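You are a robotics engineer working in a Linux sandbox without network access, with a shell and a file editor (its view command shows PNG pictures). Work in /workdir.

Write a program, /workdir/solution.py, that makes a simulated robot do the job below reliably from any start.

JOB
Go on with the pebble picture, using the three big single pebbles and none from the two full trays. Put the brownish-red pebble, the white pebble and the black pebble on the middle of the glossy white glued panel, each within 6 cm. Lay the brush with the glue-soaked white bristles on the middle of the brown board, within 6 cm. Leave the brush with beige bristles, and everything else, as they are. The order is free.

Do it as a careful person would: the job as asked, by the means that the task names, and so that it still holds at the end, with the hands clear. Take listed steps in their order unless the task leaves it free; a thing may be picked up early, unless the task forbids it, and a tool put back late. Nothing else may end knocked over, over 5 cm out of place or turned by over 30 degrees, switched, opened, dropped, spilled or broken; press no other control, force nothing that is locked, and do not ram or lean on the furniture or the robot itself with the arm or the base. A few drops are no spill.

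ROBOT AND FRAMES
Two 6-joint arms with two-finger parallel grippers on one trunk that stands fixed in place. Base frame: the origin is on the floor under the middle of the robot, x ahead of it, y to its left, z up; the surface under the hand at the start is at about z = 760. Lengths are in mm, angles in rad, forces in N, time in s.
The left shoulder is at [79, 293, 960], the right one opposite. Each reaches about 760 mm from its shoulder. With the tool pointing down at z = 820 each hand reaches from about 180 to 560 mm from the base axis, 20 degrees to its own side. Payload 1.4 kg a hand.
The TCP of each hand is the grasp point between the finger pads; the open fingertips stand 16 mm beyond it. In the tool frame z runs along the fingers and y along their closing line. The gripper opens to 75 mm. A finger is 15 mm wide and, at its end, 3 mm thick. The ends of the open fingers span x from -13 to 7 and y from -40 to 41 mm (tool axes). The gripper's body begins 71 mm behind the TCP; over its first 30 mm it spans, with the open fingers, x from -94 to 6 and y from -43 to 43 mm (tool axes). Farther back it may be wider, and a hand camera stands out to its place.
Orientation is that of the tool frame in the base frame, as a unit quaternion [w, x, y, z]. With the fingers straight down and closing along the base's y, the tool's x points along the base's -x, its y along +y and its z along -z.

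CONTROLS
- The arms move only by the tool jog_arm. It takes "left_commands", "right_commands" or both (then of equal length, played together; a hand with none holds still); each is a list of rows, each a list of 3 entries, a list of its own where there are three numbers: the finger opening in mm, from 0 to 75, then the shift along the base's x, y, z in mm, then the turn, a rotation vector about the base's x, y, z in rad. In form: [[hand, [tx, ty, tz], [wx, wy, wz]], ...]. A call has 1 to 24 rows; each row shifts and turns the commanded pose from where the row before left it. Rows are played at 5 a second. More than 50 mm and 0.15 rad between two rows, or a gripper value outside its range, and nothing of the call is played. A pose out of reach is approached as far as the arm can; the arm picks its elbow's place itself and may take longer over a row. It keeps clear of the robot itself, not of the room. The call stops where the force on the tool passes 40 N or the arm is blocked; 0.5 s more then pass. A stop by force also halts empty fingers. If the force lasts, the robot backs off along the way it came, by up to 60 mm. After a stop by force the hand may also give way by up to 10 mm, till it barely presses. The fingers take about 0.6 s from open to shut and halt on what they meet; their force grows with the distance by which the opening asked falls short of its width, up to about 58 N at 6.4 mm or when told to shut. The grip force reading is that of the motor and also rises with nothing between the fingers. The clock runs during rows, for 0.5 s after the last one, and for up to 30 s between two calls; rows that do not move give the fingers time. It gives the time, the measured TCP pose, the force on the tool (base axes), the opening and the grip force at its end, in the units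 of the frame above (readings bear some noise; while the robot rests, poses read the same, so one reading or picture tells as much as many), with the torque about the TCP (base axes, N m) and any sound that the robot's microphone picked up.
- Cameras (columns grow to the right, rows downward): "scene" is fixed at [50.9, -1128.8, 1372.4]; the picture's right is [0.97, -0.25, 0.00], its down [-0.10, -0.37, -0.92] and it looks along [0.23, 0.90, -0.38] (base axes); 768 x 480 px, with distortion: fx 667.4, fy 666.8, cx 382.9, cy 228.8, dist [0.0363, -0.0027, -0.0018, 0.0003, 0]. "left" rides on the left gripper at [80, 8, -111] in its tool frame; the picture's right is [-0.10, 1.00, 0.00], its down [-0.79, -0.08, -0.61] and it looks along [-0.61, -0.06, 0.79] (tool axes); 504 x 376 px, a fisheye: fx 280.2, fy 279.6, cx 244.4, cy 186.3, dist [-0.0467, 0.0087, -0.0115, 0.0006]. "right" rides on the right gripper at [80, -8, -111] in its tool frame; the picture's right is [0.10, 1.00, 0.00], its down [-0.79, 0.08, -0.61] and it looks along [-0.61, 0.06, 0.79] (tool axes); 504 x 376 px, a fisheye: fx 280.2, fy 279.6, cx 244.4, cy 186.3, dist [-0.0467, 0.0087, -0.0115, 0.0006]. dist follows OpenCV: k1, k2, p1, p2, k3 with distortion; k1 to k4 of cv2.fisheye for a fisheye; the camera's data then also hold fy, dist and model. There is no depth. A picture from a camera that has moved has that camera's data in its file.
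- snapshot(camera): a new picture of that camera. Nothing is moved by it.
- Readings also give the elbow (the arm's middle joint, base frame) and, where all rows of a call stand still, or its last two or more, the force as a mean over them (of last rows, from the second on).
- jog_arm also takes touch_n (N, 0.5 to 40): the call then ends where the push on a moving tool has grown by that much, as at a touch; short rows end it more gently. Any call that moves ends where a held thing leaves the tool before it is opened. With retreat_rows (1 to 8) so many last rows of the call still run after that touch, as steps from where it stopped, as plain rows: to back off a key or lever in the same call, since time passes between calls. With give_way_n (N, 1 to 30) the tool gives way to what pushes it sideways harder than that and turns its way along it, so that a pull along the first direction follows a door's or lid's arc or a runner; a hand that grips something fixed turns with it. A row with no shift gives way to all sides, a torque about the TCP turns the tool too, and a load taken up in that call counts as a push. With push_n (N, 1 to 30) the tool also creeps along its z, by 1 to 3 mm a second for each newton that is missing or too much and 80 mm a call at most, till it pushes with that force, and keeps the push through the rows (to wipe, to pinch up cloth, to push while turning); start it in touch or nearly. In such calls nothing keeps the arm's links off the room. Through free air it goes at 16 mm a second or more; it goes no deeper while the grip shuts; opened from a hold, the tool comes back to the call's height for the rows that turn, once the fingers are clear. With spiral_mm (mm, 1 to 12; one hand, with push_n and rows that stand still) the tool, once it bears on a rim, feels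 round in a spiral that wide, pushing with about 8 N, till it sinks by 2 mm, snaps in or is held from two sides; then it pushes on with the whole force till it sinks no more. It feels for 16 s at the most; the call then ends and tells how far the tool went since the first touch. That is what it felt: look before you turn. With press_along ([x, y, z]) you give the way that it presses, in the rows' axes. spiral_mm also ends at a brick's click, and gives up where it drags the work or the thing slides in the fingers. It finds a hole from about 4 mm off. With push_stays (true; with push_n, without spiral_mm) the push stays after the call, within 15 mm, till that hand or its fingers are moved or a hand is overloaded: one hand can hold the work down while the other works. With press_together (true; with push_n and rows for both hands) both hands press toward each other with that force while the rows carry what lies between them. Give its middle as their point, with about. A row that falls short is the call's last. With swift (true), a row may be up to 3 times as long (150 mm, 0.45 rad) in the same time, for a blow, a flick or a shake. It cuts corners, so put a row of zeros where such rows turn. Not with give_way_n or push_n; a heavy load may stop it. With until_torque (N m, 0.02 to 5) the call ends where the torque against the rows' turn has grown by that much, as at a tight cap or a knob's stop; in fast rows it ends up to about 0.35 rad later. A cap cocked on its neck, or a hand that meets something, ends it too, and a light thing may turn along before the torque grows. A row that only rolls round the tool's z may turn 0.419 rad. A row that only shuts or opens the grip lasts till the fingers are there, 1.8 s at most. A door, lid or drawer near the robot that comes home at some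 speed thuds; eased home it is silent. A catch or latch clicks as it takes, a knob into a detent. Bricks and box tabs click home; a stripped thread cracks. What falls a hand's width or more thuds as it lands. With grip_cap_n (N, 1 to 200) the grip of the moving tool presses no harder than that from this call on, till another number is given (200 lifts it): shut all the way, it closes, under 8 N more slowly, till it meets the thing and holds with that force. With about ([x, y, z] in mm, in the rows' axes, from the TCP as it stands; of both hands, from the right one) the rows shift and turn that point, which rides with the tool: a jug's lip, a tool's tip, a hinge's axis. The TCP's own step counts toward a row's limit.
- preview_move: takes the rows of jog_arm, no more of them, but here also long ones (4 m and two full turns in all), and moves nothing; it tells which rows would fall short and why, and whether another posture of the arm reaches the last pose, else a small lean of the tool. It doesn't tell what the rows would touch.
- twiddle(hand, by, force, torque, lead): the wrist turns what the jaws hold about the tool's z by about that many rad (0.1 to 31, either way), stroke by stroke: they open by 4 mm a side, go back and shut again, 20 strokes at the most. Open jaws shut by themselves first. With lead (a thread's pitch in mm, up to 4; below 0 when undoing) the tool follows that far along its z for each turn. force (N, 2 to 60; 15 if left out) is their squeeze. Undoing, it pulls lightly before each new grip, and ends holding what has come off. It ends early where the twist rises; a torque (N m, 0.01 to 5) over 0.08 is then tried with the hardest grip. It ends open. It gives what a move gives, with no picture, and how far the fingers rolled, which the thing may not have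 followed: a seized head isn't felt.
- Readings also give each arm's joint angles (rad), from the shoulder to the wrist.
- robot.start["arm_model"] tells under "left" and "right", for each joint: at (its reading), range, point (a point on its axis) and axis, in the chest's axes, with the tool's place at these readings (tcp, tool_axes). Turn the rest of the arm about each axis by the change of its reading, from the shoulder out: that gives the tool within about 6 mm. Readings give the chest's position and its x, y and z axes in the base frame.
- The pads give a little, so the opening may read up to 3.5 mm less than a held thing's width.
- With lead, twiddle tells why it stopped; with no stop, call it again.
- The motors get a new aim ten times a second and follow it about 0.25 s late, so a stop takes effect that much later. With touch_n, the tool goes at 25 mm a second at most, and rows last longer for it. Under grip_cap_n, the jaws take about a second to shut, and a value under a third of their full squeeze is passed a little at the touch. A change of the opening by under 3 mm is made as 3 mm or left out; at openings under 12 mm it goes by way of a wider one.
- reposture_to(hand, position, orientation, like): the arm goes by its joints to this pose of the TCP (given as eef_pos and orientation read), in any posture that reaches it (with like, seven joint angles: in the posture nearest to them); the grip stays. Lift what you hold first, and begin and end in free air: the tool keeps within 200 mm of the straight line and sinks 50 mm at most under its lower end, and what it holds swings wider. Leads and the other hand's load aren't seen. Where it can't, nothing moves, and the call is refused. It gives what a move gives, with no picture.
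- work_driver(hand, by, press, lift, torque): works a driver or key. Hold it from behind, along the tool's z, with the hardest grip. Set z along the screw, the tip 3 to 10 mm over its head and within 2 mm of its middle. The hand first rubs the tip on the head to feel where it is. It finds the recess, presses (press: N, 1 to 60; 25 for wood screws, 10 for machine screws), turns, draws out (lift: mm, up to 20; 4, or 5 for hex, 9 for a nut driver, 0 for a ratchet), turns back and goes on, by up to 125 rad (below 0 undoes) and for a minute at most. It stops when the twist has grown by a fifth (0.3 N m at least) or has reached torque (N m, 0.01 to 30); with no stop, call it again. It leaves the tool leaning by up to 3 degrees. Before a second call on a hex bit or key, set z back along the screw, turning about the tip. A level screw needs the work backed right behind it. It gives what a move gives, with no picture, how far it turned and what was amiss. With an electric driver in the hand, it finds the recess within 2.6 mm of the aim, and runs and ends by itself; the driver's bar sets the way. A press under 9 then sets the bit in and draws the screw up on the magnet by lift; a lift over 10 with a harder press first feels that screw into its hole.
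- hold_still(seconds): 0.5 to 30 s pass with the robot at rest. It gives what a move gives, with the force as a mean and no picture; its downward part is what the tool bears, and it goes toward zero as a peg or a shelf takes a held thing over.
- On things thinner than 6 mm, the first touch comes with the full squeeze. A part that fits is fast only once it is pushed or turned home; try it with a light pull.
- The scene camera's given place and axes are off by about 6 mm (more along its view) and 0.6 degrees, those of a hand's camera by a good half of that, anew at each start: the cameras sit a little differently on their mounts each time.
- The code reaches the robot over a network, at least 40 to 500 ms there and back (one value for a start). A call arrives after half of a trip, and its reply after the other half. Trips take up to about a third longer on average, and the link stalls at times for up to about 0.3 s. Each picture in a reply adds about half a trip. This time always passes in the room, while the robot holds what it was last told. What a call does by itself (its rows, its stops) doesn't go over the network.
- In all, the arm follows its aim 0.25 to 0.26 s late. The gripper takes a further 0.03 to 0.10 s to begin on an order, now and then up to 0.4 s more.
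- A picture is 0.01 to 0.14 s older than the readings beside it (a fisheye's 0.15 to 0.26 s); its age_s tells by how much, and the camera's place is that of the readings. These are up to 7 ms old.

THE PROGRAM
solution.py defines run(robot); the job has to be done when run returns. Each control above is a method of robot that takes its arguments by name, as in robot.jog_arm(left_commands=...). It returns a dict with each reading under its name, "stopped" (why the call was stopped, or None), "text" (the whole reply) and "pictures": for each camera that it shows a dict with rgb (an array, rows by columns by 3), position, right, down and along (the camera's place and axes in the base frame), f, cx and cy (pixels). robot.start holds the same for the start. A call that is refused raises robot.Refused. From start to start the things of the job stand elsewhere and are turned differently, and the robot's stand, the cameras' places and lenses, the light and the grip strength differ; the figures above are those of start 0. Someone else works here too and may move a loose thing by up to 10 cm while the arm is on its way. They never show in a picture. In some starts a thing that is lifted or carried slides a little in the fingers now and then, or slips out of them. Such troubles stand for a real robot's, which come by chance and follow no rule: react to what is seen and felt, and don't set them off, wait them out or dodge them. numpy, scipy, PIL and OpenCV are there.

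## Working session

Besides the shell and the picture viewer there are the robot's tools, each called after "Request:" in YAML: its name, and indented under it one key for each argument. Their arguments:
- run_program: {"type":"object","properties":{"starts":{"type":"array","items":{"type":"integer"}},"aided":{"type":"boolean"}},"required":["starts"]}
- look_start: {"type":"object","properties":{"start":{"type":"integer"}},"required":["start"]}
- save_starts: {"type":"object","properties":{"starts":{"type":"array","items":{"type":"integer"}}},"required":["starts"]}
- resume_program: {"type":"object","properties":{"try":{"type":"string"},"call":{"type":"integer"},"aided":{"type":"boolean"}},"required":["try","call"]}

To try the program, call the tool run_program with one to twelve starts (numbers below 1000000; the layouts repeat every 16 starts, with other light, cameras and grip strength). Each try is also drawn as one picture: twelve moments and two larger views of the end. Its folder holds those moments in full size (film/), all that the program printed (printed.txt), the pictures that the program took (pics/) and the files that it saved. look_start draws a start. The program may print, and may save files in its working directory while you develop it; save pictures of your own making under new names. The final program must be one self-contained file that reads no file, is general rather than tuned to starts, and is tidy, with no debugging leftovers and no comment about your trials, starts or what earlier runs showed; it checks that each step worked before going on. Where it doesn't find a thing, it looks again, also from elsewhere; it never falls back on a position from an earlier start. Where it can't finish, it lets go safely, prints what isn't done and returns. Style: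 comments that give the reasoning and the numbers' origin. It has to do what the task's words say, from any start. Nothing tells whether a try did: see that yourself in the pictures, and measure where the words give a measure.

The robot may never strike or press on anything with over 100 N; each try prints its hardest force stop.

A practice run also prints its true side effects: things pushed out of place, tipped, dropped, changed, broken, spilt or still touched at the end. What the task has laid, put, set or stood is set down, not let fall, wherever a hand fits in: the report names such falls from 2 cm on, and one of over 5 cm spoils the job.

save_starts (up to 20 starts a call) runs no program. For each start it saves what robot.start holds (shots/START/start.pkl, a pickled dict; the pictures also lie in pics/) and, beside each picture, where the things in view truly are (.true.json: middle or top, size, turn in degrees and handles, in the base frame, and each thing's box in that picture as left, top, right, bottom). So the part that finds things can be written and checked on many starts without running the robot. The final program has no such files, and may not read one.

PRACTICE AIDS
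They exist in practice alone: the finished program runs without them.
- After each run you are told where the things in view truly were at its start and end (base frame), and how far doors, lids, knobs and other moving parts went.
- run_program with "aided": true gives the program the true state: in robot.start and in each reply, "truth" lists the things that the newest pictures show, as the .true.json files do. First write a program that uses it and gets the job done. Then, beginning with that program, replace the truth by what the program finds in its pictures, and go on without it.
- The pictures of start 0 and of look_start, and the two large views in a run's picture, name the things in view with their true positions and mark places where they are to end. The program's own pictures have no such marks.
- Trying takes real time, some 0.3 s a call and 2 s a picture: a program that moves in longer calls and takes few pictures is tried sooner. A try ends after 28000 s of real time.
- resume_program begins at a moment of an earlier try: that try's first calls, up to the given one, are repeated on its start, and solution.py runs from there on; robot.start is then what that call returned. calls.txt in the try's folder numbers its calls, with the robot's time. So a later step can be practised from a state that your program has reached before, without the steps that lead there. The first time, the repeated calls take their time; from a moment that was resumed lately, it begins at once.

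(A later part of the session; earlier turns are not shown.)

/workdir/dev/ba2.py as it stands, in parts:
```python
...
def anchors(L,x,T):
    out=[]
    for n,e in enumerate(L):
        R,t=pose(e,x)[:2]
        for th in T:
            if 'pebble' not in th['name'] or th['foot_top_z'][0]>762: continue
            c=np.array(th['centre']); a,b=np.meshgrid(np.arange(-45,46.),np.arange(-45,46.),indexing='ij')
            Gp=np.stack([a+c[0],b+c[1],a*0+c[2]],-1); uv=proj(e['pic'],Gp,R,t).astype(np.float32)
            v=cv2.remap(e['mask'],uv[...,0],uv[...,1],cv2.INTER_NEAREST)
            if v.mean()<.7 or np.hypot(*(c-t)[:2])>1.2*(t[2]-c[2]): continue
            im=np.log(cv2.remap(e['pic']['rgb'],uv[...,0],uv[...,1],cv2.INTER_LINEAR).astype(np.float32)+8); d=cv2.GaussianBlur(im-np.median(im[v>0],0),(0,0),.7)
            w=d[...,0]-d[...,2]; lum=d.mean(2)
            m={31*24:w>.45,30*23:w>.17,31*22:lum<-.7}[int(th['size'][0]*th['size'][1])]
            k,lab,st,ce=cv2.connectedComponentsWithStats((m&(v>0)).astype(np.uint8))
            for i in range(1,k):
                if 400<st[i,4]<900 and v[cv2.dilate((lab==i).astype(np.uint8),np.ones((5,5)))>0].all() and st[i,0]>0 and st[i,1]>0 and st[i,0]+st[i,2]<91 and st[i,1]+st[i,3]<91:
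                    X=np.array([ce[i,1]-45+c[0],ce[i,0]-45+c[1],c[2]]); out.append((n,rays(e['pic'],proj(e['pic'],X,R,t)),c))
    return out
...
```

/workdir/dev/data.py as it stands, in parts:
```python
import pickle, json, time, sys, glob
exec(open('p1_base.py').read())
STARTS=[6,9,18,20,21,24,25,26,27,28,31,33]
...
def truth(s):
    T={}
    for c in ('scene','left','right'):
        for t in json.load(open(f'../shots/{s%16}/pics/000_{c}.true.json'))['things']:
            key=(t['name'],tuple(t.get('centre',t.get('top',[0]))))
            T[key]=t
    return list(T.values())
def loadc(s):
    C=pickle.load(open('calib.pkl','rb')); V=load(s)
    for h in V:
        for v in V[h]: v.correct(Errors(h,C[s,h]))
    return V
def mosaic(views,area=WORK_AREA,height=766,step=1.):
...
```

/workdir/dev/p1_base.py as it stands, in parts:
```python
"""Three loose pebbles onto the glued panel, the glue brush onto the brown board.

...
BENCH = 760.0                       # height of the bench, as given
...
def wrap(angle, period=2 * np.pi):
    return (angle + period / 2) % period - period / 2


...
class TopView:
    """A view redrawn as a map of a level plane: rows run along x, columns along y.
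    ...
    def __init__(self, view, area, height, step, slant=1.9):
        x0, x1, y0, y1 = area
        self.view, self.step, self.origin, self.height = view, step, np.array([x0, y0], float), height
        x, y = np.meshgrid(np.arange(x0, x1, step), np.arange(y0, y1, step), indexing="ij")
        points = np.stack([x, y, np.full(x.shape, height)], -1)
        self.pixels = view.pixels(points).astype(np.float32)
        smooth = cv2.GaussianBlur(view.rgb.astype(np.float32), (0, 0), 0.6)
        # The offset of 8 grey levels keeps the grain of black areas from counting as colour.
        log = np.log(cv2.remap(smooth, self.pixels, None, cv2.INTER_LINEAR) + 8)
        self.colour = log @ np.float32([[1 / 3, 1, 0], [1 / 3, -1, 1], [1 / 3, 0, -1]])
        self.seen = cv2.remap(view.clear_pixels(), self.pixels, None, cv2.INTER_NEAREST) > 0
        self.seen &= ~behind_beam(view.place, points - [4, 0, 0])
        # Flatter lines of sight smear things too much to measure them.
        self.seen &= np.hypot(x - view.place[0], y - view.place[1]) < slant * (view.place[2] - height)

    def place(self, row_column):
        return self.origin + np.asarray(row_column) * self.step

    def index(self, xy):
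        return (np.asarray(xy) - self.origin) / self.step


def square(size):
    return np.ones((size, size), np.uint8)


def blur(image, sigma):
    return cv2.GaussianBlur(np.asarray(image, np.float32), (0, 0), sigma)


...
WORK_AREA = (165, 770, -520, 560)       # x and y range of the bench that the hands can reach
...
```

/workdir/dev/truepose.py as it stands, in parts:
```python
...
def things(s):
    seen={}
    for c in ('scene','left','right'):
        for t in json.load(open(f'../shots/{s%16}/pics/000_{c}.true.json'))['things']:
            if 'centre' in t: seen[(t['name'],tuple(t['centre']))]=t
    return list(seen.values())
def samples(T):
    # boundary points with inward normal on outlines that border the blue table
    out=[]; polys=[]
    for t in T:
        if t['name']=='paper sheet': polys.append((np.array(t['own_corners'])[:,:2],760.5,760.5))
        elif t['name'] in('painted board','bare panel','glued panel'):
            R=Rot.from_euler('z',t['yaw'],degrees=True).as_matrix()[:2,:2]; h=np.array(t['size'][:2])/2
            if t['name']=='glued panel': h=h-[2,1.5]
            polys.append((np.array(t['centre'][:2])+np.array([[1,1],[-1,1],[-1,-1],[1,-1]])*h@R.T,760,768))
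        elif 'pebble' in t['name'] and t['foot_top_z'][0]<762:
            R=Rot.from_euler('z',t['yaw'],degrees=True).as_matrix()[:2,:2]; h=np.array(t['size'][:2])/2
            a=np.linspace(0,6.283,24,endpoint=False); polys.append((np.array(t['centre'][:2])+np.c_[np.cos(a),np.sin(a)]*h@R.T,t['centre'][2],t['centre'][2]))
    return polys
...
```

View /tmp/m.png

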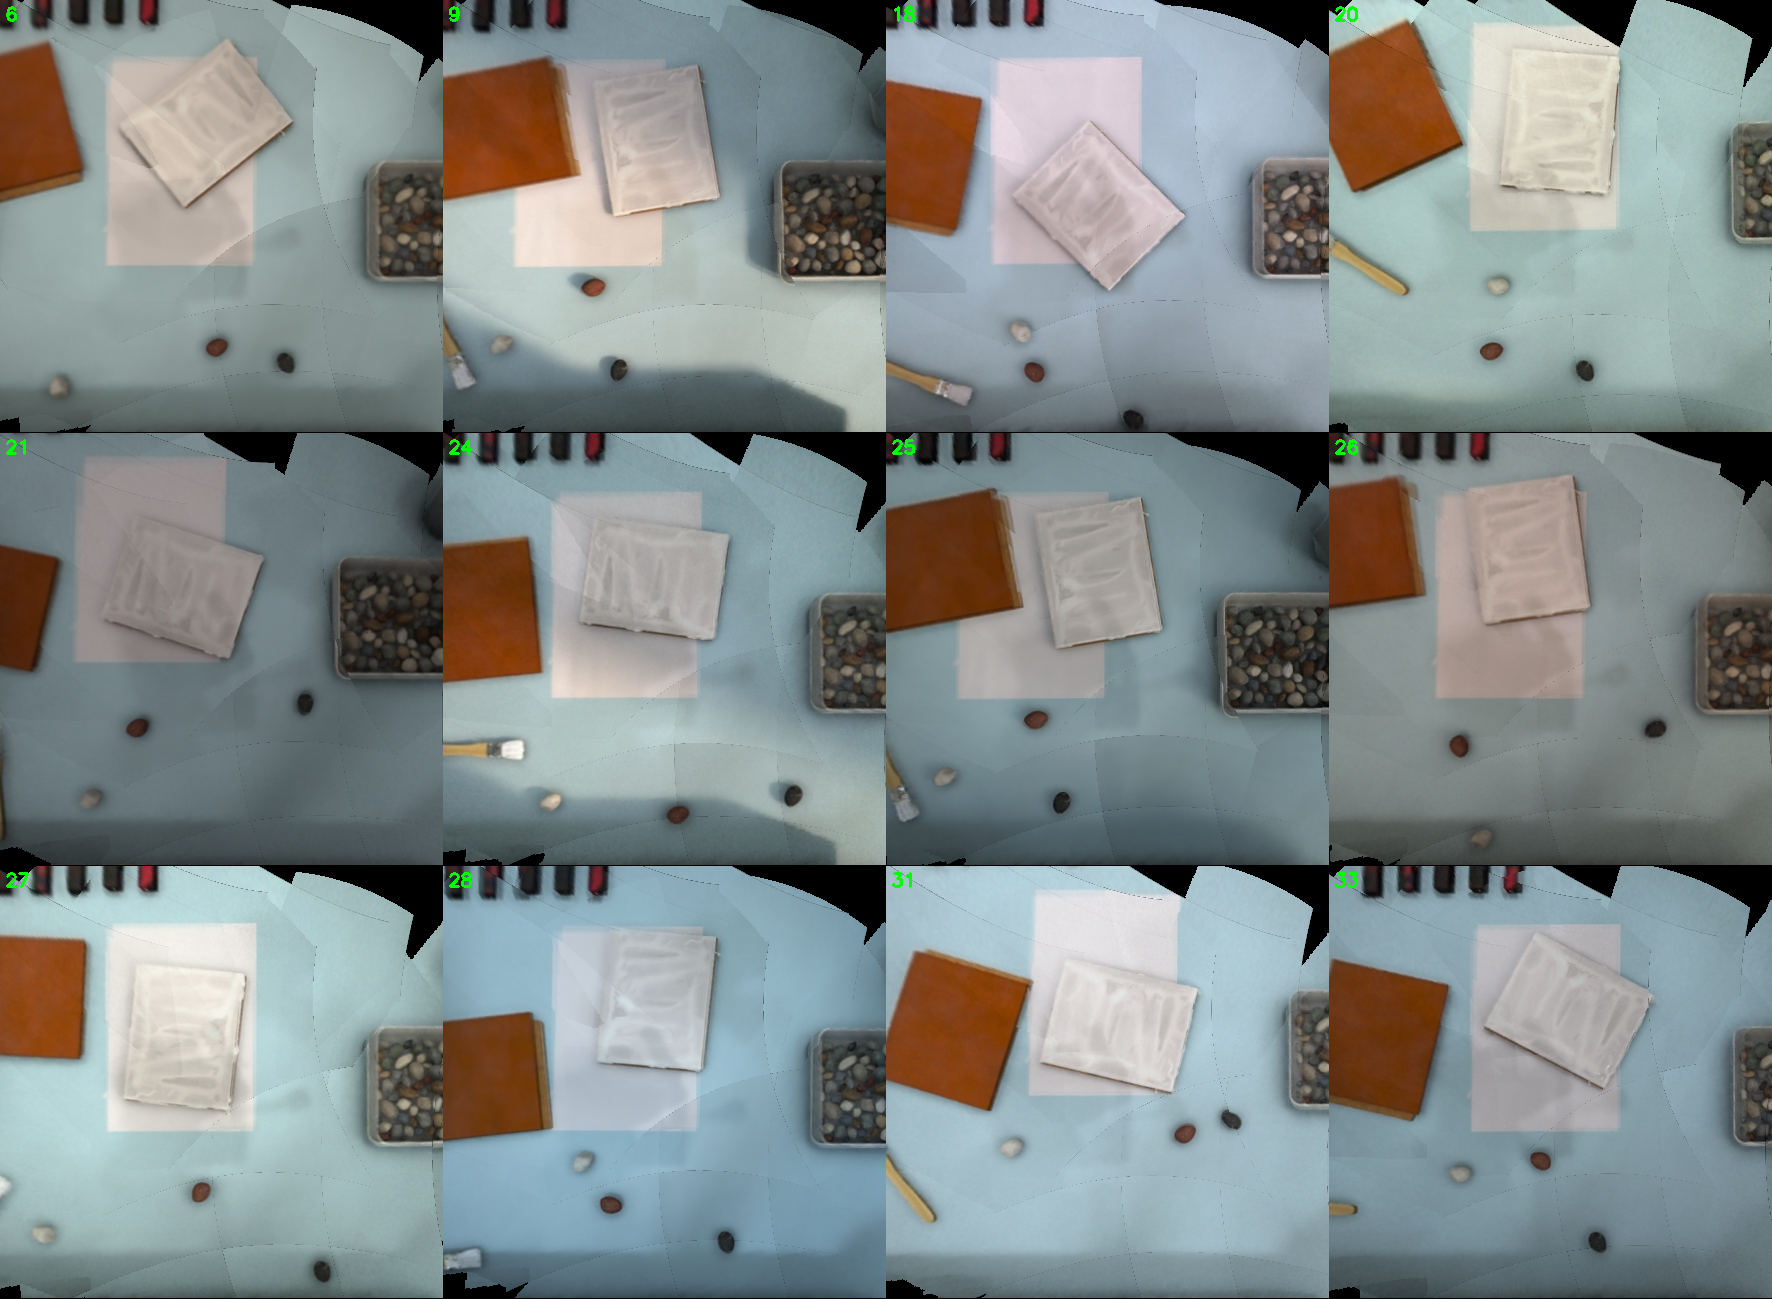

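```bash
cd /workdir/dev; export OMP_NUM_THREADS=1; cat > c4.py <<'E'
from data import *
np.set_printoptions(precision=2,suppress=True,linewidth=170)
# exposure drift between views
for s in (9,21,26,27):
    V=loadc(s)
    for h in V:
        T=[TopView(v,WORK_AREA,764,3.) for v in V[h]]
        print(s,h,[np.median((t.colour-T[3].colour)[t.seen&T[3].seen],0).round(2).tolist() for t in T if t is not T[3]])
rows=[]
for s in STARTS:
    V=loadc(s); row=[]
    for t in truth(s):
        h='left' if t['name'] in('glue brush','brown board','paint brush') else 'right'
        if t['name'] not in('glue brush',): continue
        c=np.array(t['centre'][:2]); m=mosaic(V[h],(c[0]-110,c[0]+110,c[1]-110,c[1]+110),766,.5)
        M=cv2.getRotationMatrix2D((220,220),90-t['yaw'],1)
        rows.append(cv2.warpAffine(m,M,(440,440))[170:270])
cv2.imwrite('/tmp/m.png',np.vstack([np.hstack(rows[i:i+3]) for i in range(0,12,3)]+[cv2.resize(np.mean(rows,0).astype(np.uint8),None,fx=3,fy=3)])[...,::-1])
E
python c4.py
```

```text
9 left [[-0.019999999552965164, -0.0, -0.0], [0.07999999821186066, 0.0, 0.0], [0.0, 0.0, 0.0], [0.03999999910593033, 0.0, 0.0], [0.029999999329447746, 0.0, 0.0], [0.09000000357627869, -0.0, -0.0]]
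9 right [[0.05999999865889549, -0.0, -0.0], [-0.03999999910593033, 0.0, -0.0], [-0.009999999776482582, 0.0, 0.0], [-0.07000000029802322, 0.0, 0.0], [-0.07000000029802322, 0.0, 0.0], [-0.07000000029802322, 0.0, 0.0]]
21 left [[-0.11999999731779099, -0.0, -0.0], [-0.05999999865889549, 0.0, 0.0], [-0.0, -0.0, 0.0], [-0.03999999910593033, -0.0, -0.0], [-0.009999999776482582, 0.0, 0.0], [-0.009999999776482582, 0.0, -0.0]]
21 right [[0.09000000357627869, -0.0, -0.0], [0.05000000074505806, -0.0, -0.0], [0.07000000029802322, 0.0, 0.0], [-0.019999999552965164, -0.0, -0.0], [0.03999999910593033, 0.0, 0.0], [0.05000000074505806, -0.0, -0.0]]
26 left [[0.10000000149011612, 0.0, -0.0], [0.07999999821186066, 0.0, 0.0], [-0.07999999821186066, -0.0, 0.0], [-0.029999999329447746, 0.0, 0.0], [0.09000000357627869, 0.0, 0.0], [0.029999999329447746, 0.0, 0.0]]
26 right [[0.11999999731779099, -0.0, -0.0], [0.07999999821186066, -0.0, -0.0], [0.09000000357627869, 0.0, -0.0], [0.009999999776482582, 0.0, 0.0], [-0.019999999552965164, 0.0, 0.0], [0.0, 0.0, 0.0]]
27 left [[-0.07999999821186066, 0.0, -0.0], [0.05000000074505806, 0.0, 0.0], [-0.019999999552965164, -0.0, 0.0], [-0.10000000149011612, -0.0, 0.0], [0.009999999776482582, 0.0, 0.0], [-0.05999999865889549, 0.0, 0.0]]
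27 right [[0.07999999821186066, -0.0, -0.0], [0.05999999865889549, -0.0, -0.0], [0.029999999329447746, 0.0, -0.0], [0.07000000029802322, -0.0, 0.0], [0.029999999329447746, 0.0, 0.0], [0.009999999776482582, 0.0, 0.0]]
```

View /tmp/m.png

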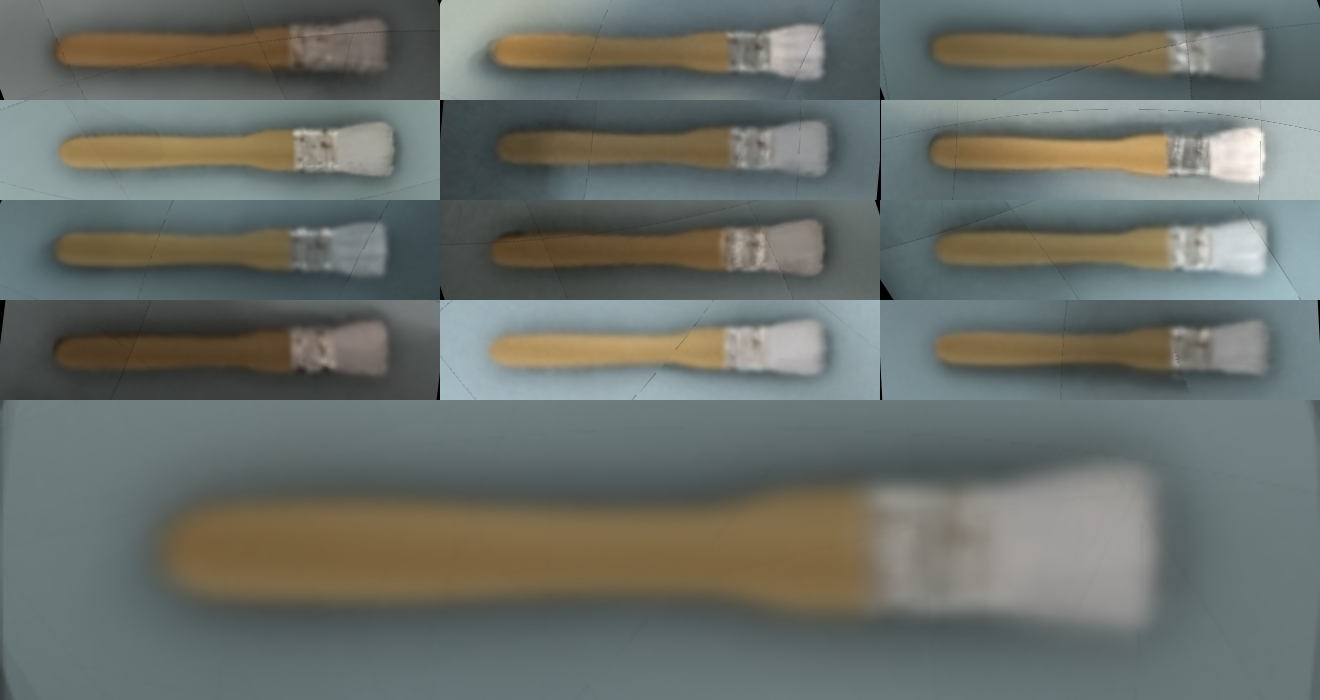

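```bash
cd /workdir/dev; export OMP_NUM_THREADS=1; cat > p2_see.py <<'E'


# ---------------------------------------------------------------------------------------------
# Finding things

class Map:
    """Views blended into one top view, each counting most where it shows the bench largest."""

    def __init__(self, views, area, height, step):
        total = weights = 0
        for view in views:
            top = TopView(view, area, height, step)
            shared = top.seen & (weights > 0)
            if shared.sum() > 200:                  # the exposure differs from picture to picture
                top.colour[..., 0] -= np.median(top.colour[shared, 0] - total[shared, 0] / weights[shared])
            inside = cv2.distanceTransform(top.seen.astype(np.uint8), cv2.DIST_L2, 3) * step
            weight = top.sharpness**4 * np.minimum(inside / 25, 1)**2       # fade out over 25 mm
            total, weights = total + top.colour * weight[..., None], weights + weight
        self.place, self.index, self.step = top.place, top.index, step
        self.seen = weights > 0
        self.colour = (total / (weights[..., None] + 1e-20)).astype(np.float32)
E
python - <<'E'
s=open('p1_base.py').read()
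old="""        self.seen &= np.hypot(x - view.place[0], y - view.place[1]) < slant * (view.place[2] - height)
"""
new="""        aside, above = np.hypot(x - view.place[0], y - view.place[1]), view.place[2] - height
        self.seen &= aside < slant * above
        self.sharpness = 100 * above / (aside**2 + above**2)
"""
assert old in s
open('p1_base.py','w').write(s.replace(old,new))
s=open('data.py').read().replace("exec(open('p1_base.py').read())","exec(open('p1_base.py').read()+open('p2_see.py').read())")
open('data.py','w').write(s)
E
cat > c5.py <<'E'
from data import *
np.set_printoptions(precision=2,suppress=True,linewidth=200,formatter={'float':'{:5.2f}'.format})
S={}
for s in STARTS:
    V=loadc(s)
    for h in V:
        m=Map(V[h],WORK_AREA,766,1.)
        c=m.colour[m.seen]; warm=c[:,1]+c[:,2]
        b=np.median(c[warm<np.percentile(warm,60)],0)
        def at(name,xy,r=6):
            i,j=m.index(xy).round().astype(int)
            if i-r<0 or i+r>=m.seen.shape[0] or j+r>=m.seen.shape[1] or not m.seen[i-r:i+r+1,j-r:j+r+1].all(): return
            p=m.colour[i-r:i+r+1,j-r:j+r+1]
            S.setdefault(name,[]).append(np.r_[p.mean((0,1))-b,(p[...,0]-blur(p[...,0],8)).std()])
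        for t in truth(s):
            if t['name'] in('glued panel','brown board') and 'top' in t: at(t['name'],t['top'][:2],45)
            elif 'centre' not in t: pass
            elif t['name']=='bare panel': at(t['name'],t['centre'][:2],45)
            elif 'large' in t['name'] and t['foot_top_z'][0]<762: at('peb%d'%t['size'][2],t['centre'][:2])
            elif 'brush' in t['name']:
                d=np.array([np.cos(np.radians(t['yaw'])),np.sin(np.radians(t['yaw']))])
                for k,o in(('wood',-45),('ferr',45),('bris',69)): at(t['name']+k,t['centre'][:2]+d*o,4)
            elif t['name']=='paper sheet': at('paper',np.array(t['centre'][:2])+[-135,90])
for k,v in S.items():
    v=np.array(v); print('%-18s'%k,len(v),'min',v.min(0),'med',np.median(v,0),'max',v.max(0))
E
python c5.py
```

```text
peb17              24 min [-1.08  0.48  0.19  0.05] med [-0.82  0.53  0.20  0.07] max [-0.49  0.65  0.29  0.12]
glued panel        24 min [ 0.13  0.16  0.04  0.01] med [ 0.20  0.17  0.06  0.02] max [ 0.27  0.20  0.08  0.02]
peb15              24 min [-0.36  0.14  0.07  0.03] med [-0.02  0.15  0.09  0.06] max [ 0.12  0.22  0.13  0.14]
peb12              23 min [-1.57  0.10  0.03  0.05] med [-1.18  0.14  0.05  0.08] max [-0.95  0.19  0.08  0.22]
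glue brushwood     24 min [-0.75  0.26  0.34  0.01] med [-0.32  0.30  0.42  0.03] max [-0.11  0.35  0.48  0.06]
glue brushferr     24 min [-0.50  0.12  0.05  0.02] med [-0.13  0.15  0.08  0.06] max [ 0.04  0.18  0.11  0.14]
glue brushbris     24 min [-0.26  0.11 -0.01  0.01] med [ 0.08  0.13  0.03  0.02] max [ 0.47  0.18  0.05  0.05]
brown board        24 min [-1.28  0.75  0.69  0.02] med [-1.06  0.80  1.06  0.04] max [-0.84  0.83  1.19  0.08]
bare panel         5 min [-0.28  0.16  0.07  0.00] med [-0.13  0.16  0.08  0.00] max [-0.03  0.18  0.10  0.01]
paint brushwood    7 min [-0.37  0.24  0.33  0.02] med [-0.30  0.29  0.41  0.03] max [-0.20  0.31  0.44  0.03]
paint brushferr    5 min [-0.28  0.13  0.05  0.03] med [-0.21  0.17  0.11  0.04] max [-0.18  0.17  0.12  0.08]
paint brushbris    4 min [-0.21  0.19  0.25  0.01] med [-0.19  0.21  0.28  0.02] max [-0.08  0.22  0.31  0.02]
paper              12 min [ 0.12  0.15  0.02  0.00] med [ 0.24  0.16  0.03  0.00] max [ 0.29  0.18  0.05  0.09]
```

```bash
cd /workdir/dev; export OMP_NUM_THREADS=1; cat > p2_see.py <<'E'


# ---------------------------------------------------------------------------------------------
# Finding things. Points of the bench are complex numbers here, x + iy, so a turn is a product.

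# Ranges of (light, red, yellow) against the bench's own colour: the values measured in pictures,
# widened by the difference between sunlight and shade (about 0.5, 0.1, 0.1).
COLOURS = {
    "brownish-red": ((-1.7, 0.36, 0.05), (-0.1, 0.78, 0.45)),
    "black": ((-3.0, -0.02, -0.08), (-0.6, 0.32, 0.2)),
    "stone white": ((-0.7, 0.07, -0.02), (0.7, 0.33, 0.22)),
    "glue white": ((-0.6, 0.05, -0.08), (0.9, 0.30, 0.15)),     # beige bristles: yellow 0.25 to 0.3
    "wood": ((-1.2, 0.18, 0.24), (0.4, 0.48, 0.62)),
    "brown": ((-1.9, 0.55, 0.45), (-0.3, 1.2, 1.6)),
}


def grid(x0, x1, y0, y1, step):
    return np.add.outer(np.arange(x0, x1 + 1e-6, step), 1j * np.arange(y0, y1 + 1e-6, step)).ravel()


def ellipse(length, width, count=32):
    angle = np.linspace(0, 2 * np.pi, count, endpoint=False)
    return length / 2 * np.cos(angle) + 0.5j * width * np.sin(angle)


def rectangle(length, width):
    return np.array([1, -1, -1, 1]) * length / 2 + 0.5j * width * np.array([1, 1, -1, -1])


@dataclass(eq=False)
class Shape:
    """What a thing looks like from above, about its middle, with its length along x."""
    name: str
    corners: np.ndarray
    height: float               # of its outline over what it lies on
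    parts: dict                 # colour: points that have it; the first colour is that of the middle
    period: float = np.pi       # the turn after which it looks the same

    def __post_init__(self):
        self.radius = abs(self.corners).max()
        ring = np.append(self.corners, self.corners[0])
        run = np.r_[0, np.cumsum(abs(np.diff(ring)))]
        count = int(np.clip(run[-1] / 3, 32, 100))
        stops = (np.arange(count) + 0.5) * run[-1] / count
        self.outline = np.interp(stops, run, ring)
        along = np.interp(stops + 0.3, run, ring) - self.outline
        self.normals = 1j * along / abs(along)


def pebble(colour, name, length, width, height):
    return Shape(name, ellipse(length, width), height / 2, {colour: np.r_[0, ellipse(8, 6, 4), ellipse(18, 13, 8)]})


# Sizes as measured in top views. The pebbles are 17, 15 and 12 high.
PEBBLES = [pebble("brownish-red", "brownish-red pebble", 32, 25, 17),
           pebble("stone white", "white pebble", 30, 24, 15),
           pebble("black", "black pebble", 31, 23, 12)]
BRUSH_SIDE = np.array([-82 + 2j, -79 + 5.5j, -72 + 8j, -50 + 8.5j, -5 + 6.7j, 10 + 7.2j, 22 + 10j,
                       56 + 10.5j, 78 + 13j, 82 + 11j])
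BRUSH = Shape("glue brush", np.r_[BRUSH_SIDE, BRUSH_SIDE[::-1].conj()], 6,
              {"wood": grid(-74, 30, -3, 3, 6), "glue white": grid(62, 77, -6, 6, 4)}, 2 * np.pi)
PANEL = Shape("glued panel", rectangle(190, 150), 7, {"glue white": grid(-80, 80, -60, 60, 20)})
BOARD = Shape("brown board", rectangle(190, 170), 7, {"brown": grid(-87, 88, -78, 79, 17.4)})


@dataclass
class Found:
    shape: Shape
    spot: complex
    yaw: float
    score: float

    def points(self, own):
        return self.spot + own * np.exp(1j * self.yaw)


class Map:
    """Views blended into one top view, each counting most where it shows the bench largest."""

    def __init__(self, views, area, height, step, bench=0):
        total = weights = 0
        for view in views:
            top = TopView(view, area, height, step)
            shared = top.seen & (weights > 0)
            if shared.sum() > 200:                  # the exposure differs from picture to picture
                top.colour[..., 0] -= np.median(top.colour[shared, 0] - total[shared, 0] / weights[shared])
            inside = cv2.distanceTransform(top.seen.astype(np.uint8), cv2.DIST_L2, 3) * step
            weight = top.sharpness**4 * np.minimum(inside / 25, 1)**2       # fade out over 25 mm
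            total, weights = total + top.colour * weight[..., None], weights + weight
        self.origin, self.step = complex(area[0], area[2]), step
        self.seen = weights > 0
        self.colour = (total / (weights[..., None] + 1e-20) - bench).astype(np.float32)
        # Slopes of the colours per mm. Squared as complex numbers, they tell how an edge runs
        # whichever of its sides is the brighter one.
        smooth = blur(self.colour, 1) * np.float32([1, 2, 2])
        slope = (np.gradient(smooth, axis=0) + 1j * np.gradient(smooth, axis=1)) / step
        slope *= cv2.erode(self.seen.astype(np.uint8), square(7))[..., None]
        self.edges, self.strength = (slope**2).sum(2), (abs(slope)**2).sum(2)

    def sample(self, image, points):
        cells = np.atleast_2d((points - self.origin) / self.step).astype(np.complex64)
        return cv2.remap(image, cells.imag.copy(), cells.real.copy(), cv2.INTER_LINEAR)

    def having(self, colour):
        low, high = COLOURS[colour]
        return (self.seen & (self.colour > low).all(2) & (self.colour < high).all(2)).astype(np.float32)

    def edge_field(self, faint):
        """Edges scaled to 1 where their slope is well above faint."""
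        field = self.edges / (self.strength + faint**2)
        return np.dstack([field.real, field.imag]).astype(np.float32)

    def outline_fit(self, field, shape, spots, yaws):
        """[yaw, spot]: 1 where edges run all along the outline, 0 on plain or jumbled ground."""
        fits = []
        for spin in np.exp(1j * yaws):
            edges = self.sample(field, spots[:, None] + shape.outline * spin)
            wanted = (shape.normals * spin)**2
            fits.append((edges[..., 0] @ wanted.real + edges[..., 1] @ wanted.imag) / len(wanted))
        return np.array(fits)

    def candidates(self, shape, count=6):
        """The best places for a shape, by its outline and its colours."""
        masks = {colour: self.having(colour) for colour in shape.parts}
        size = np.array(self.seen.shape) * self.step
        spots = self.origin + grid(0, size[0], 0, size[1], 2 * self.step)
        middle = blur(next(iter(masks.values())), shape.radius / 4 / self.step if shape is not BRUSH else 1)
        spots = spots[self.sample(middle, spots[:, None].reshape(-1, 1)[:32000])[:, 0] > 0.6] if len(spots) < 32000 else \
            np.concatenate([s[self.sample(middle, s)[0] > 0.6] for s in np.array_split(spots, 20)])
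        if not len(spots):
            return []
        yaw_step = min(3 * self.step / shape.radius, 0.4)
        yaws = np.arange(0, shape.period, yaw_step)
        field = self.edge_field(0.01)
        scores = self.outline_fit(blur(field, 0.8), shape, spots, yaws)
        for colour, points in shape.parts.items():
            scores *= [self.sample(masks[colour], spots[:, None] + points * spin).mean(1) for spin in np.exp(1j * yaws)]
        found = []
        fine = self.edge_field(0.04)
        for _ in range(count):
            i, j = np.unravel_index(scores.argmax(), scores.shape)
            if scores[i, j] < 0.1:
                break
            scores[:, abs(spots - spots[j]) < 20] = 0
            near, turns = spots[j] + self.step * grid(-2, 2, -2, 2, 0.33), yaws[i] + yaw_step * np.linspace(-1.5, 1.5, 13)
            k, n = np.unravel_index(self.outline_fit(fine, shape, near, turns).argmax(), (len(turns), len(near)))
            best = Found(shape, near[n], turns[k], self.outline_fit(field, shape, near[n:n + 1], turns[k:k + 1])[0, 0])
            for colour, points in shape.parts.items():
                best.score *= self.sample(masks[colour], best.points(points)).mean()
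            found.append(best)
        return sorted(found, key=lambda f: -f.score)


def bench_colour(views):
    """The light blue bench fills most of the work area and is its bluest part."""
    chart = Map(views, WORK_AREA, BENCH, 4)
    colours = chart.colour[chart.seen]
    warmth = colours[:, 1] + colours[:, 2]
    return np.median(colours[warmth < np.percentile(warmth, 60)], 0)
E
cat >> data.py <<'E'
def tpos(s):
    D={}
    for t in truth(s):
        if t['name'] in('glued panel','brown board') and 'top' in t: D[t['name']]=(complex(*t['top'][:2]),np.radians(t['yaw']+90))
        elif 'centre' not in t: pass
        elif 'large' in t['name'] and t['foot_top_z'][0]<762: D[{17:'brownish-red pebble',15:'white pebble',12:'black pebble'}[t['size'][2]]]=(complex(*t['centre'][:2]),np.radians(t['yaw']))
        elif t['name']=='glue brush': D[t['name']]=(complex(*t['centre'][:2]),np.radians(t['yaw']))
    return D
E
cat > c6.py <<'E'
from data import *
for s in STARTS:
    V=loadc(s); D=tpos(s)
    for h in V:
        b=bench_colour(V[h]); t0=time.process_time(); line=''
        for sh in PEBBLES+[BRUSH,PANEL,BOARD]:
            m=Map(V[h],WORK_AREA,BENCH+sh.height,2. if sh in(PANEL,BOARD) else 1.25,b)
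            C=m.candidates(sh); p,y=D.get(sh.name,(0,0))
            good=[c for c in C if abs(c.spot-p)<20]; bad=[c for c in C if abs(c.spot-p)>=20 and (sh in PEBBLES or abs(c.spot-p)>60)]
            line+=(' %.2f %4.1f %3.0f'%(good[0].score,abs(good[0].spot-p),np.degrees(wrap(good[0].yaw-y,sh.period))) if good else ' '+'-'*13)+(' x%.2f|'%bad[0].score if bad else '      |')
        print('%2d'%s,h[0],line,'%.1fs'%(time.process_time()-t0))
E
python c6.py
```

```text
 6 l  0.97  2.9  -2 x0.17| 0.87  2.1 -12 x0.69| 0.97  3.8  16 x0.54| 0.95  1.3   1 x0.59| 0.73  1.0   1 x0.91| 0.87  5.5   3      | 5.3s
 6 r  0.97  1.6   2 x0.46| 0.83  1.1 -12 x0.83| 0.98  0.3   9 x0.68| 0.81  2.4  -2 x0.19| 0.71  1.1  -0 x0.44| 0.84  6.7  -0      | 4.9s
 9 l  0.94  2.0  -4 x0.28| 0.88  1.0  -4 x0.77| 0.96  1.0  -1 x0.58| 0.95  1.5  -0 x0.59| 0.77  1.8   0 x0.83| 0.86  0.3   1      | 7.3s
 9 r  0.95  2.3  -4 x0.48| 0.83  2.9  -8 x0.89| 0.95  1.7   2 x0.68| 0.89  4.3  -2 x0.35| 0.76  3.2   0      | 0.83 10.3  -1      | 7.2s
18 l  0.97  3.3   7      | 0.86  1.9  -7 x0.76| 0.68  3.6   6 x0.56| 0.95  0.8  -1 x0.51| 0.77  4.2  -0 x0.88| 0.84  2.6  -0      | 6.6s
18 r  0.98  0.2   4 x0.38| 0.91  1.3   1 x0.82| 0.92  1.5  -4 x0.57| 0.93  0.8  -0 x0.12| 0.79  0.3   0 x0.42| 0.92  4.6   0      | 5.9s
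20 l  0.97  3.0   2      | 0.81  2.4   5 x0.67| 0.97  3.0  10 x0.24| 0.96  2.6   0 x0.53| 0.74  3.1   0 x0.91| 0.87  3.6   1      | 6.1s
20 r  0.97  2.3   2 x0.23| 0.91  2.1 -16 x0.75| 0.97  1.8   3 x0.56| 0.93  4.7   1 x0.19| 0.62  1.9  -0 x0.54| 0.93  8.0   0      | 5.1s
21 l  0.98  1.9  -5 x0.24| 0.92  0.7  -4 x0.73| 0.96  1.9 -25 x0.53| 0.95  1.9   0 x0.65| 0.75  2.1   0 x0.85| 0.89  2.1   1      | 5.1s
21 r  0.96  2.5  -8 x0.55| 0.85  3.0  -4 x0.91| 0.95  0.6  -7 x0.68| 0.85  3.5  -1      | 0.61  3.8  -0 x0.42| 0.85 11.4   0      | 4.9s
24 l  0.96  4.4  -5 x0.15| 0.79  2.8   0 x0.68| 0.46  6.4   7 x0.64| 0.92  2.3  -1 x0.50| 0.69  3.2  -0 x0.88| 0.77  2.1  -1      | 7.7s
24 r  0.97  1.2   5 x0.42| 0.87  3.1 -10 x0.84| 0.97  1.5   3 x0.61| 0.90  3.9   0 x0.47| 0.60  3.8  -0 x0.52| 0.91  8.2   0 x0.33| 6.2s
25 l  0.95  1.6  -4 x0.19| 0.88  1.0  -8 x0.68| 0.97  0.7  -5 x0.59| 0.95  0.9   0 x0.59| 0.78  2.0   0 x0.88| 0.86  0.8   1      | 5.1s
25 r  0.96  1.3  -4 x0.49| 0.87  2.0  -4 x0.87| 0.98  1.1  -1 x0.68| 0.87  2.6  -2 x0.26| 0.78  2.6   0      | 0.91  9.2   0      | 4.4s
26 l  0.98  0.4   2 x0.17| 0.74  2.2  -8 x0.65| 0.92  0.4  -1 x0.61| 0.95  1.8   1 x0.56| 0.88  0.8   1 x0.90| 0.94  3.4   2      | 5.8s
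26 r  0.98  1.3  12 x0.44| 0.86  0.1  -8 x0.85| 0.97  0.2   2 x0.66| 0.83  2.3   1 x0.23| 0.76  3.2  -0 x0.46| 0.86 14.7   1      | 4.7s
27 l  0.97  2.9 -10      | 0.91  1.4  -6 x0.68| 0.96  2.3  15 x0.61| 0.95  1.5  -0 x0.56| 0.59  1.7  -0 x0.90| 0.84  2.7   1      | 4.6s
27 r  0.98  2.1  -7 x0.36| 0.85  3.4   5 x0.81| 0.97  2.8  12 x0.66| 0.88  2.9   1      | 0.52  1.4  -1 x0.48| 0.86  6.0   1      | 4.6s
28 l  0.97  1.7   9      | 0.88  0.8 -12 x0.65| 0.95  2.5   5 x0.51| 0.93  1.1   1 x0.60| 0.84  2.3   1 x0.88| 0.92  1.4   0      | 4.8s
28 r  0.98  1.5   5 x0.46| 0.89  3.3  -8 x0.86| 0.98  0.5  -2 x0.64| 0.77  2.5   0 x0.17| 0.62  9.5  -1 x0.45| 0.88  9.0  -1      | 4.4s
31 l  0.90  2.8  -1      | 0.83  2.5  -1 x0.69| 0.98  3.5  30 x0.37| 0.96  2.6   0 x0.59| 0.71  9.1  -0 x0.85| 0.89  3.4   0      | 5.1s
31 r  0.97  1.5  16 x0.33| 0.90  1.7 -19 x0.77| 0.98  1.5   6 x0.51| 0.91  3.7   1 x0.22| 0.67  2.4  -0 x0.62| 0.87  6.4   1      | 4.6s
33 l  0.96  3.9  26      | 0.90  2.5  -2 x0.74| 0.96  4.8   9 x0.57| 0.95  1.0  -0 x0.50| 0.72 10.1   0 x0.88| 0.92  3.3   0      | 4.7s
33 r  0.98  2.9   2 x0.36| 0.91  2.9 -12 x0.65| 0.98  2.1   5 x0.58| 0.92  2.9  -0 x0.18| 0.72  2.9   0 x0.62| 0.89  6.9   0      | 4.7s
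```

```bash
cd /workdir/dev; export OMP_NUM_THREADS=1; cat > c7.py <<'E'
from data import *
ring=np.concatenate([ellipse(d,d,24) for d in (50,62,74,86)])
for s in STARTS:
    V=loadc(s); D=tpos(s)
    for h in V:
        b=bench_colour(V[h]); line=''
        m=Map(V[h],WORK_AREA,767,1.25,b)
        busy=(m.strength/(m.strength+.03**2)).astype(np.float32)
        br=D['glue brush']; tip=br[0]+60*np.exp(1j*br[1])
        for sh in PEBBLES:
            p,y=D.get(sh.name,(0,0)); C=m.candidates(sh,15)
            f=lambda c:m.sample(busy,c.points(ring)).sum()/m.sample(m.seen.astype(np.float32),c.points(ring)).sum()
            good=[c for c in C if abs(c.spot-p)<20]; bad=[c for c in C if abs(c.spot-p)>=20 and c.score>.4 and abs(c.spot-tip)>30]
            line+=' %.2f/%.2f'%(good[0].score,f(good[0]))
            bad.sort(key=f)
            line+=' x%.2f/%.2f %4d %4d|'%(bad[0].score,f(bad[0]),bad[0].spot.real,bad[0].spot.imag) if bad else ' '*21+'|'
        m=Map(V[h],WORK_AREA,767,2,b); L=m.colour[...,0]; tex=abs(blur(L,.7)-blur(L,4))
        for c in m.candidates(PANEL)[:2]:
            line+=' %s%.2f/%.4f'%('G' if abs(c.spot-D['glued panel'][0])<20 else 'x',c.score,np.median(m.sample(tex,c.points(grid(-70,70,-50,50,4)))))
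        print('%2d'%s,h[0],line)
E
python c7.py
```

```text
 6 l  0.97/0.06                     | 0.87/0.09 x0.44/0.36  541 -354| 0.97/0.04 x0.55/0.33  748  109| x0.91/0.0018 G0.73/0.0103
 6 r  0.97/0.06                     | 0.83/0.08 x0.40/0.08  700 -117| 0.98/0.05 x0.41/0.17  675 -510| G0.71/0.0116 x0.44/0.0056
 9 l  0.94/0.16                     | 0.88/0.11 x0.45/0.46  671  397| 0.96/0.16 x0.55/0.29  749  154| x0.83/0.0046 G0.77/0.0118
 9 r  0.95/0.15 x0.48/0.83  439 -390| 0.83/0.10 x0.61/0.25  647 -460| 0.95/0.16 x0.49/0.23  739  243| G0.76/0.0131 x0.53/0.0152
18 l  0.97/0.07                     | 0.86/0.06 x0.45/0.41  667  334| 0.69/0.14 x0.48/0.27  737  202| x0.88/0.0016 G0.77/0.0111
18 r  0.98/0.08                     | 0.91/0.07 x0.41/0.17  396 -128| 0.92/0.17 x0.45/0.15  742  195| G0.79/0.0157 G0.46/0.0163
20 l  0.97/0.04                     | 0.81/0.03 x0.41/0.49  729  299| 0.97/0.04                     | x0.91/0.0020 G0.74/0.0109
20 r  0.97/0.05                     | 0.91/0.04 x0.42/0.15  519 -108| 0.97/0.06 x0.52/0.59  571 -426| G0.62/0.0112 x0.54/0.0065
21 l  0.98/0.05                     | 0.92/0.09 x0.45/0.64  485 -315| 0.96/0.08 x0.47/0.51  451 -312| x0.85/0.0034 G0.75/0.0117
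21 r  0.96/0.07 x0.53/0.78  488 -392| 0.85/0.08 x0.44/0.64  439 -377| 0.95/0.05 x0.44/0.33  629 -414| G0.61/0.0125 x0.43/0.0174
24 l  0.96/0.17                     | 0.79/0.12 x0.46/0.30  662  437| 0.44/0.19 x0.58/0.25  742  206| x0.88/0.0035 G0.69/0.0123
24 r  0.97/0.18 x0.45/0.80  441 -445| 0.87/0.12 x0.41/0.19  649 -508| 0.97/0.16 x0.62/0.23  739  184| G0.60/0.0117 x0.52/0.0127
25 l  0.95/0.13                     | 0.88/0.06 x0.41/0.35  538 -300| 0.97/0.06 x0.51/0.27  744  250| x0.88/0.0025 G0.78/0.0111
25 r  0.96/0.13 x0.50/0.82  441 -392| 0.87/0.05 x0.64/0.26  649 -460| 0.98/0.05 x0.42/0.23  739  245| G0.78/0.0139 x0.53/0.0154
26 l  0.98/0.05                     | 0.72/0.17 x0.43/0.55  497 -372| 0.92/0.06 x0.52/0.27  744  207| x0.90/0.0027 G0.88/0.0111
26 r  0.98/0.06 x0.51/0.79  439 -442| 0.86/0.16 x0.40/0.18  534 -153| 0.96/0.04 x0.42/0.22  597 -452| G0.76/0.0112 x0.47/0.0128
27 l  0.97/0.05                     | 0.91/0.07 x0.46/0.33  538 -355| 0.96/0.11 x0.58/0.18  749  208| x0.90/0.0020 G0.59/0.0104
27 r  0.98/0.06                     | 0.85/0.07 x0.47/0.21  652 -507| 0.97/0.17 x0.55/0.13  741  194| x0.53/0.0185 G0.52/0.0127
28 l  0.97/0.04                     | 0.88/0.04 x0.46/0.36  537 -351| 0.95/0.06 x0.48/0.24  742  210| x0.88/0.0020 G0.84/0.0109
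28 r  0.98/0.04 x0.53/0.78  437 -443| 0.89/0.04 x0.40/0.16  466 -144| 0.98/0.05 x0.56/0.28  737  184| G0.62/0.0120 x0.45/0.0103
31 l  0.90/0.10                     | 0.83/0.03 x0.41/0.39  711  289| 0.98/0.06                     | x0.85/0.0025 G0.71/0.0095
31 r  0.98/0.05                     | 0.90/0.04 x0.40/0.20  483 -123| 0.97/0.03 x0.48/0.24  644 -502| G0.67/0.0119 x0.62/0.0041
33 l  0.96/0.10                     | 0.90/0.03 x0.46/0.47  665  284| 0.97/0.05 x0.44/0.25  742  155| x0.88/0.0025 G0.72/0.0110
33 r  0.98/0.09 x0.45/0.80  439 -492| 0.91/0.04 x0.41/0.47  530 -394| 0.98/0.06 x0.57/0.26  740  137| G0.72/0.0121 x0.62/0.0056
```

```bash
cd /workdir/dev; export OMP_NUM_THREADS=1; cat > c8.py <<'E'
from data import *
out=[]
for s in (27,28,31,24,20,21):
    V=loadc(s); D=tpos(s); h='right'; b=bench_colour(V[h]); p=D['glued panel'][0]
    m=Map(V[h],(p.real-200,p.real+200,p.imag-200,p.imag+200),767,1.5,b); L=m.colour[...,0]
    a=cv2.cvtColor(np.clip((L-.2)*400+128,0,255).astype(np.uint8),cv2.COLOR_GRAY2BGR)
    for c,col in zip(m.candidates(PANEL)[:2],((0,255,0),(0,0,255))):
        q=(c.points(PANEL.corners)-m.origin)/m.step
        for z in q: cv2.circle(a,(int(z.imag),int(z.real)),2,col,-1)
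    e=cv2.cvtColor((abs(m.edge_field(.005)@[1,1j])*255).astype(np.uint8),cv2.COLOR_GRAY2BGR)
    t=cv2.cvtColor(np.clip(blur(np.minimum(abs(blur(L,.7)-blur(L,3)),.015),4)*20000,0,255).astype(np.uint8),cv2.COLOR_GRAY2BGR)
    out.append(np.vstack([a,e,t]))
cv2.imwrite('/tmp/m.png',np.hstack(out))
E
python c8.py
```

```text
(no output)
```

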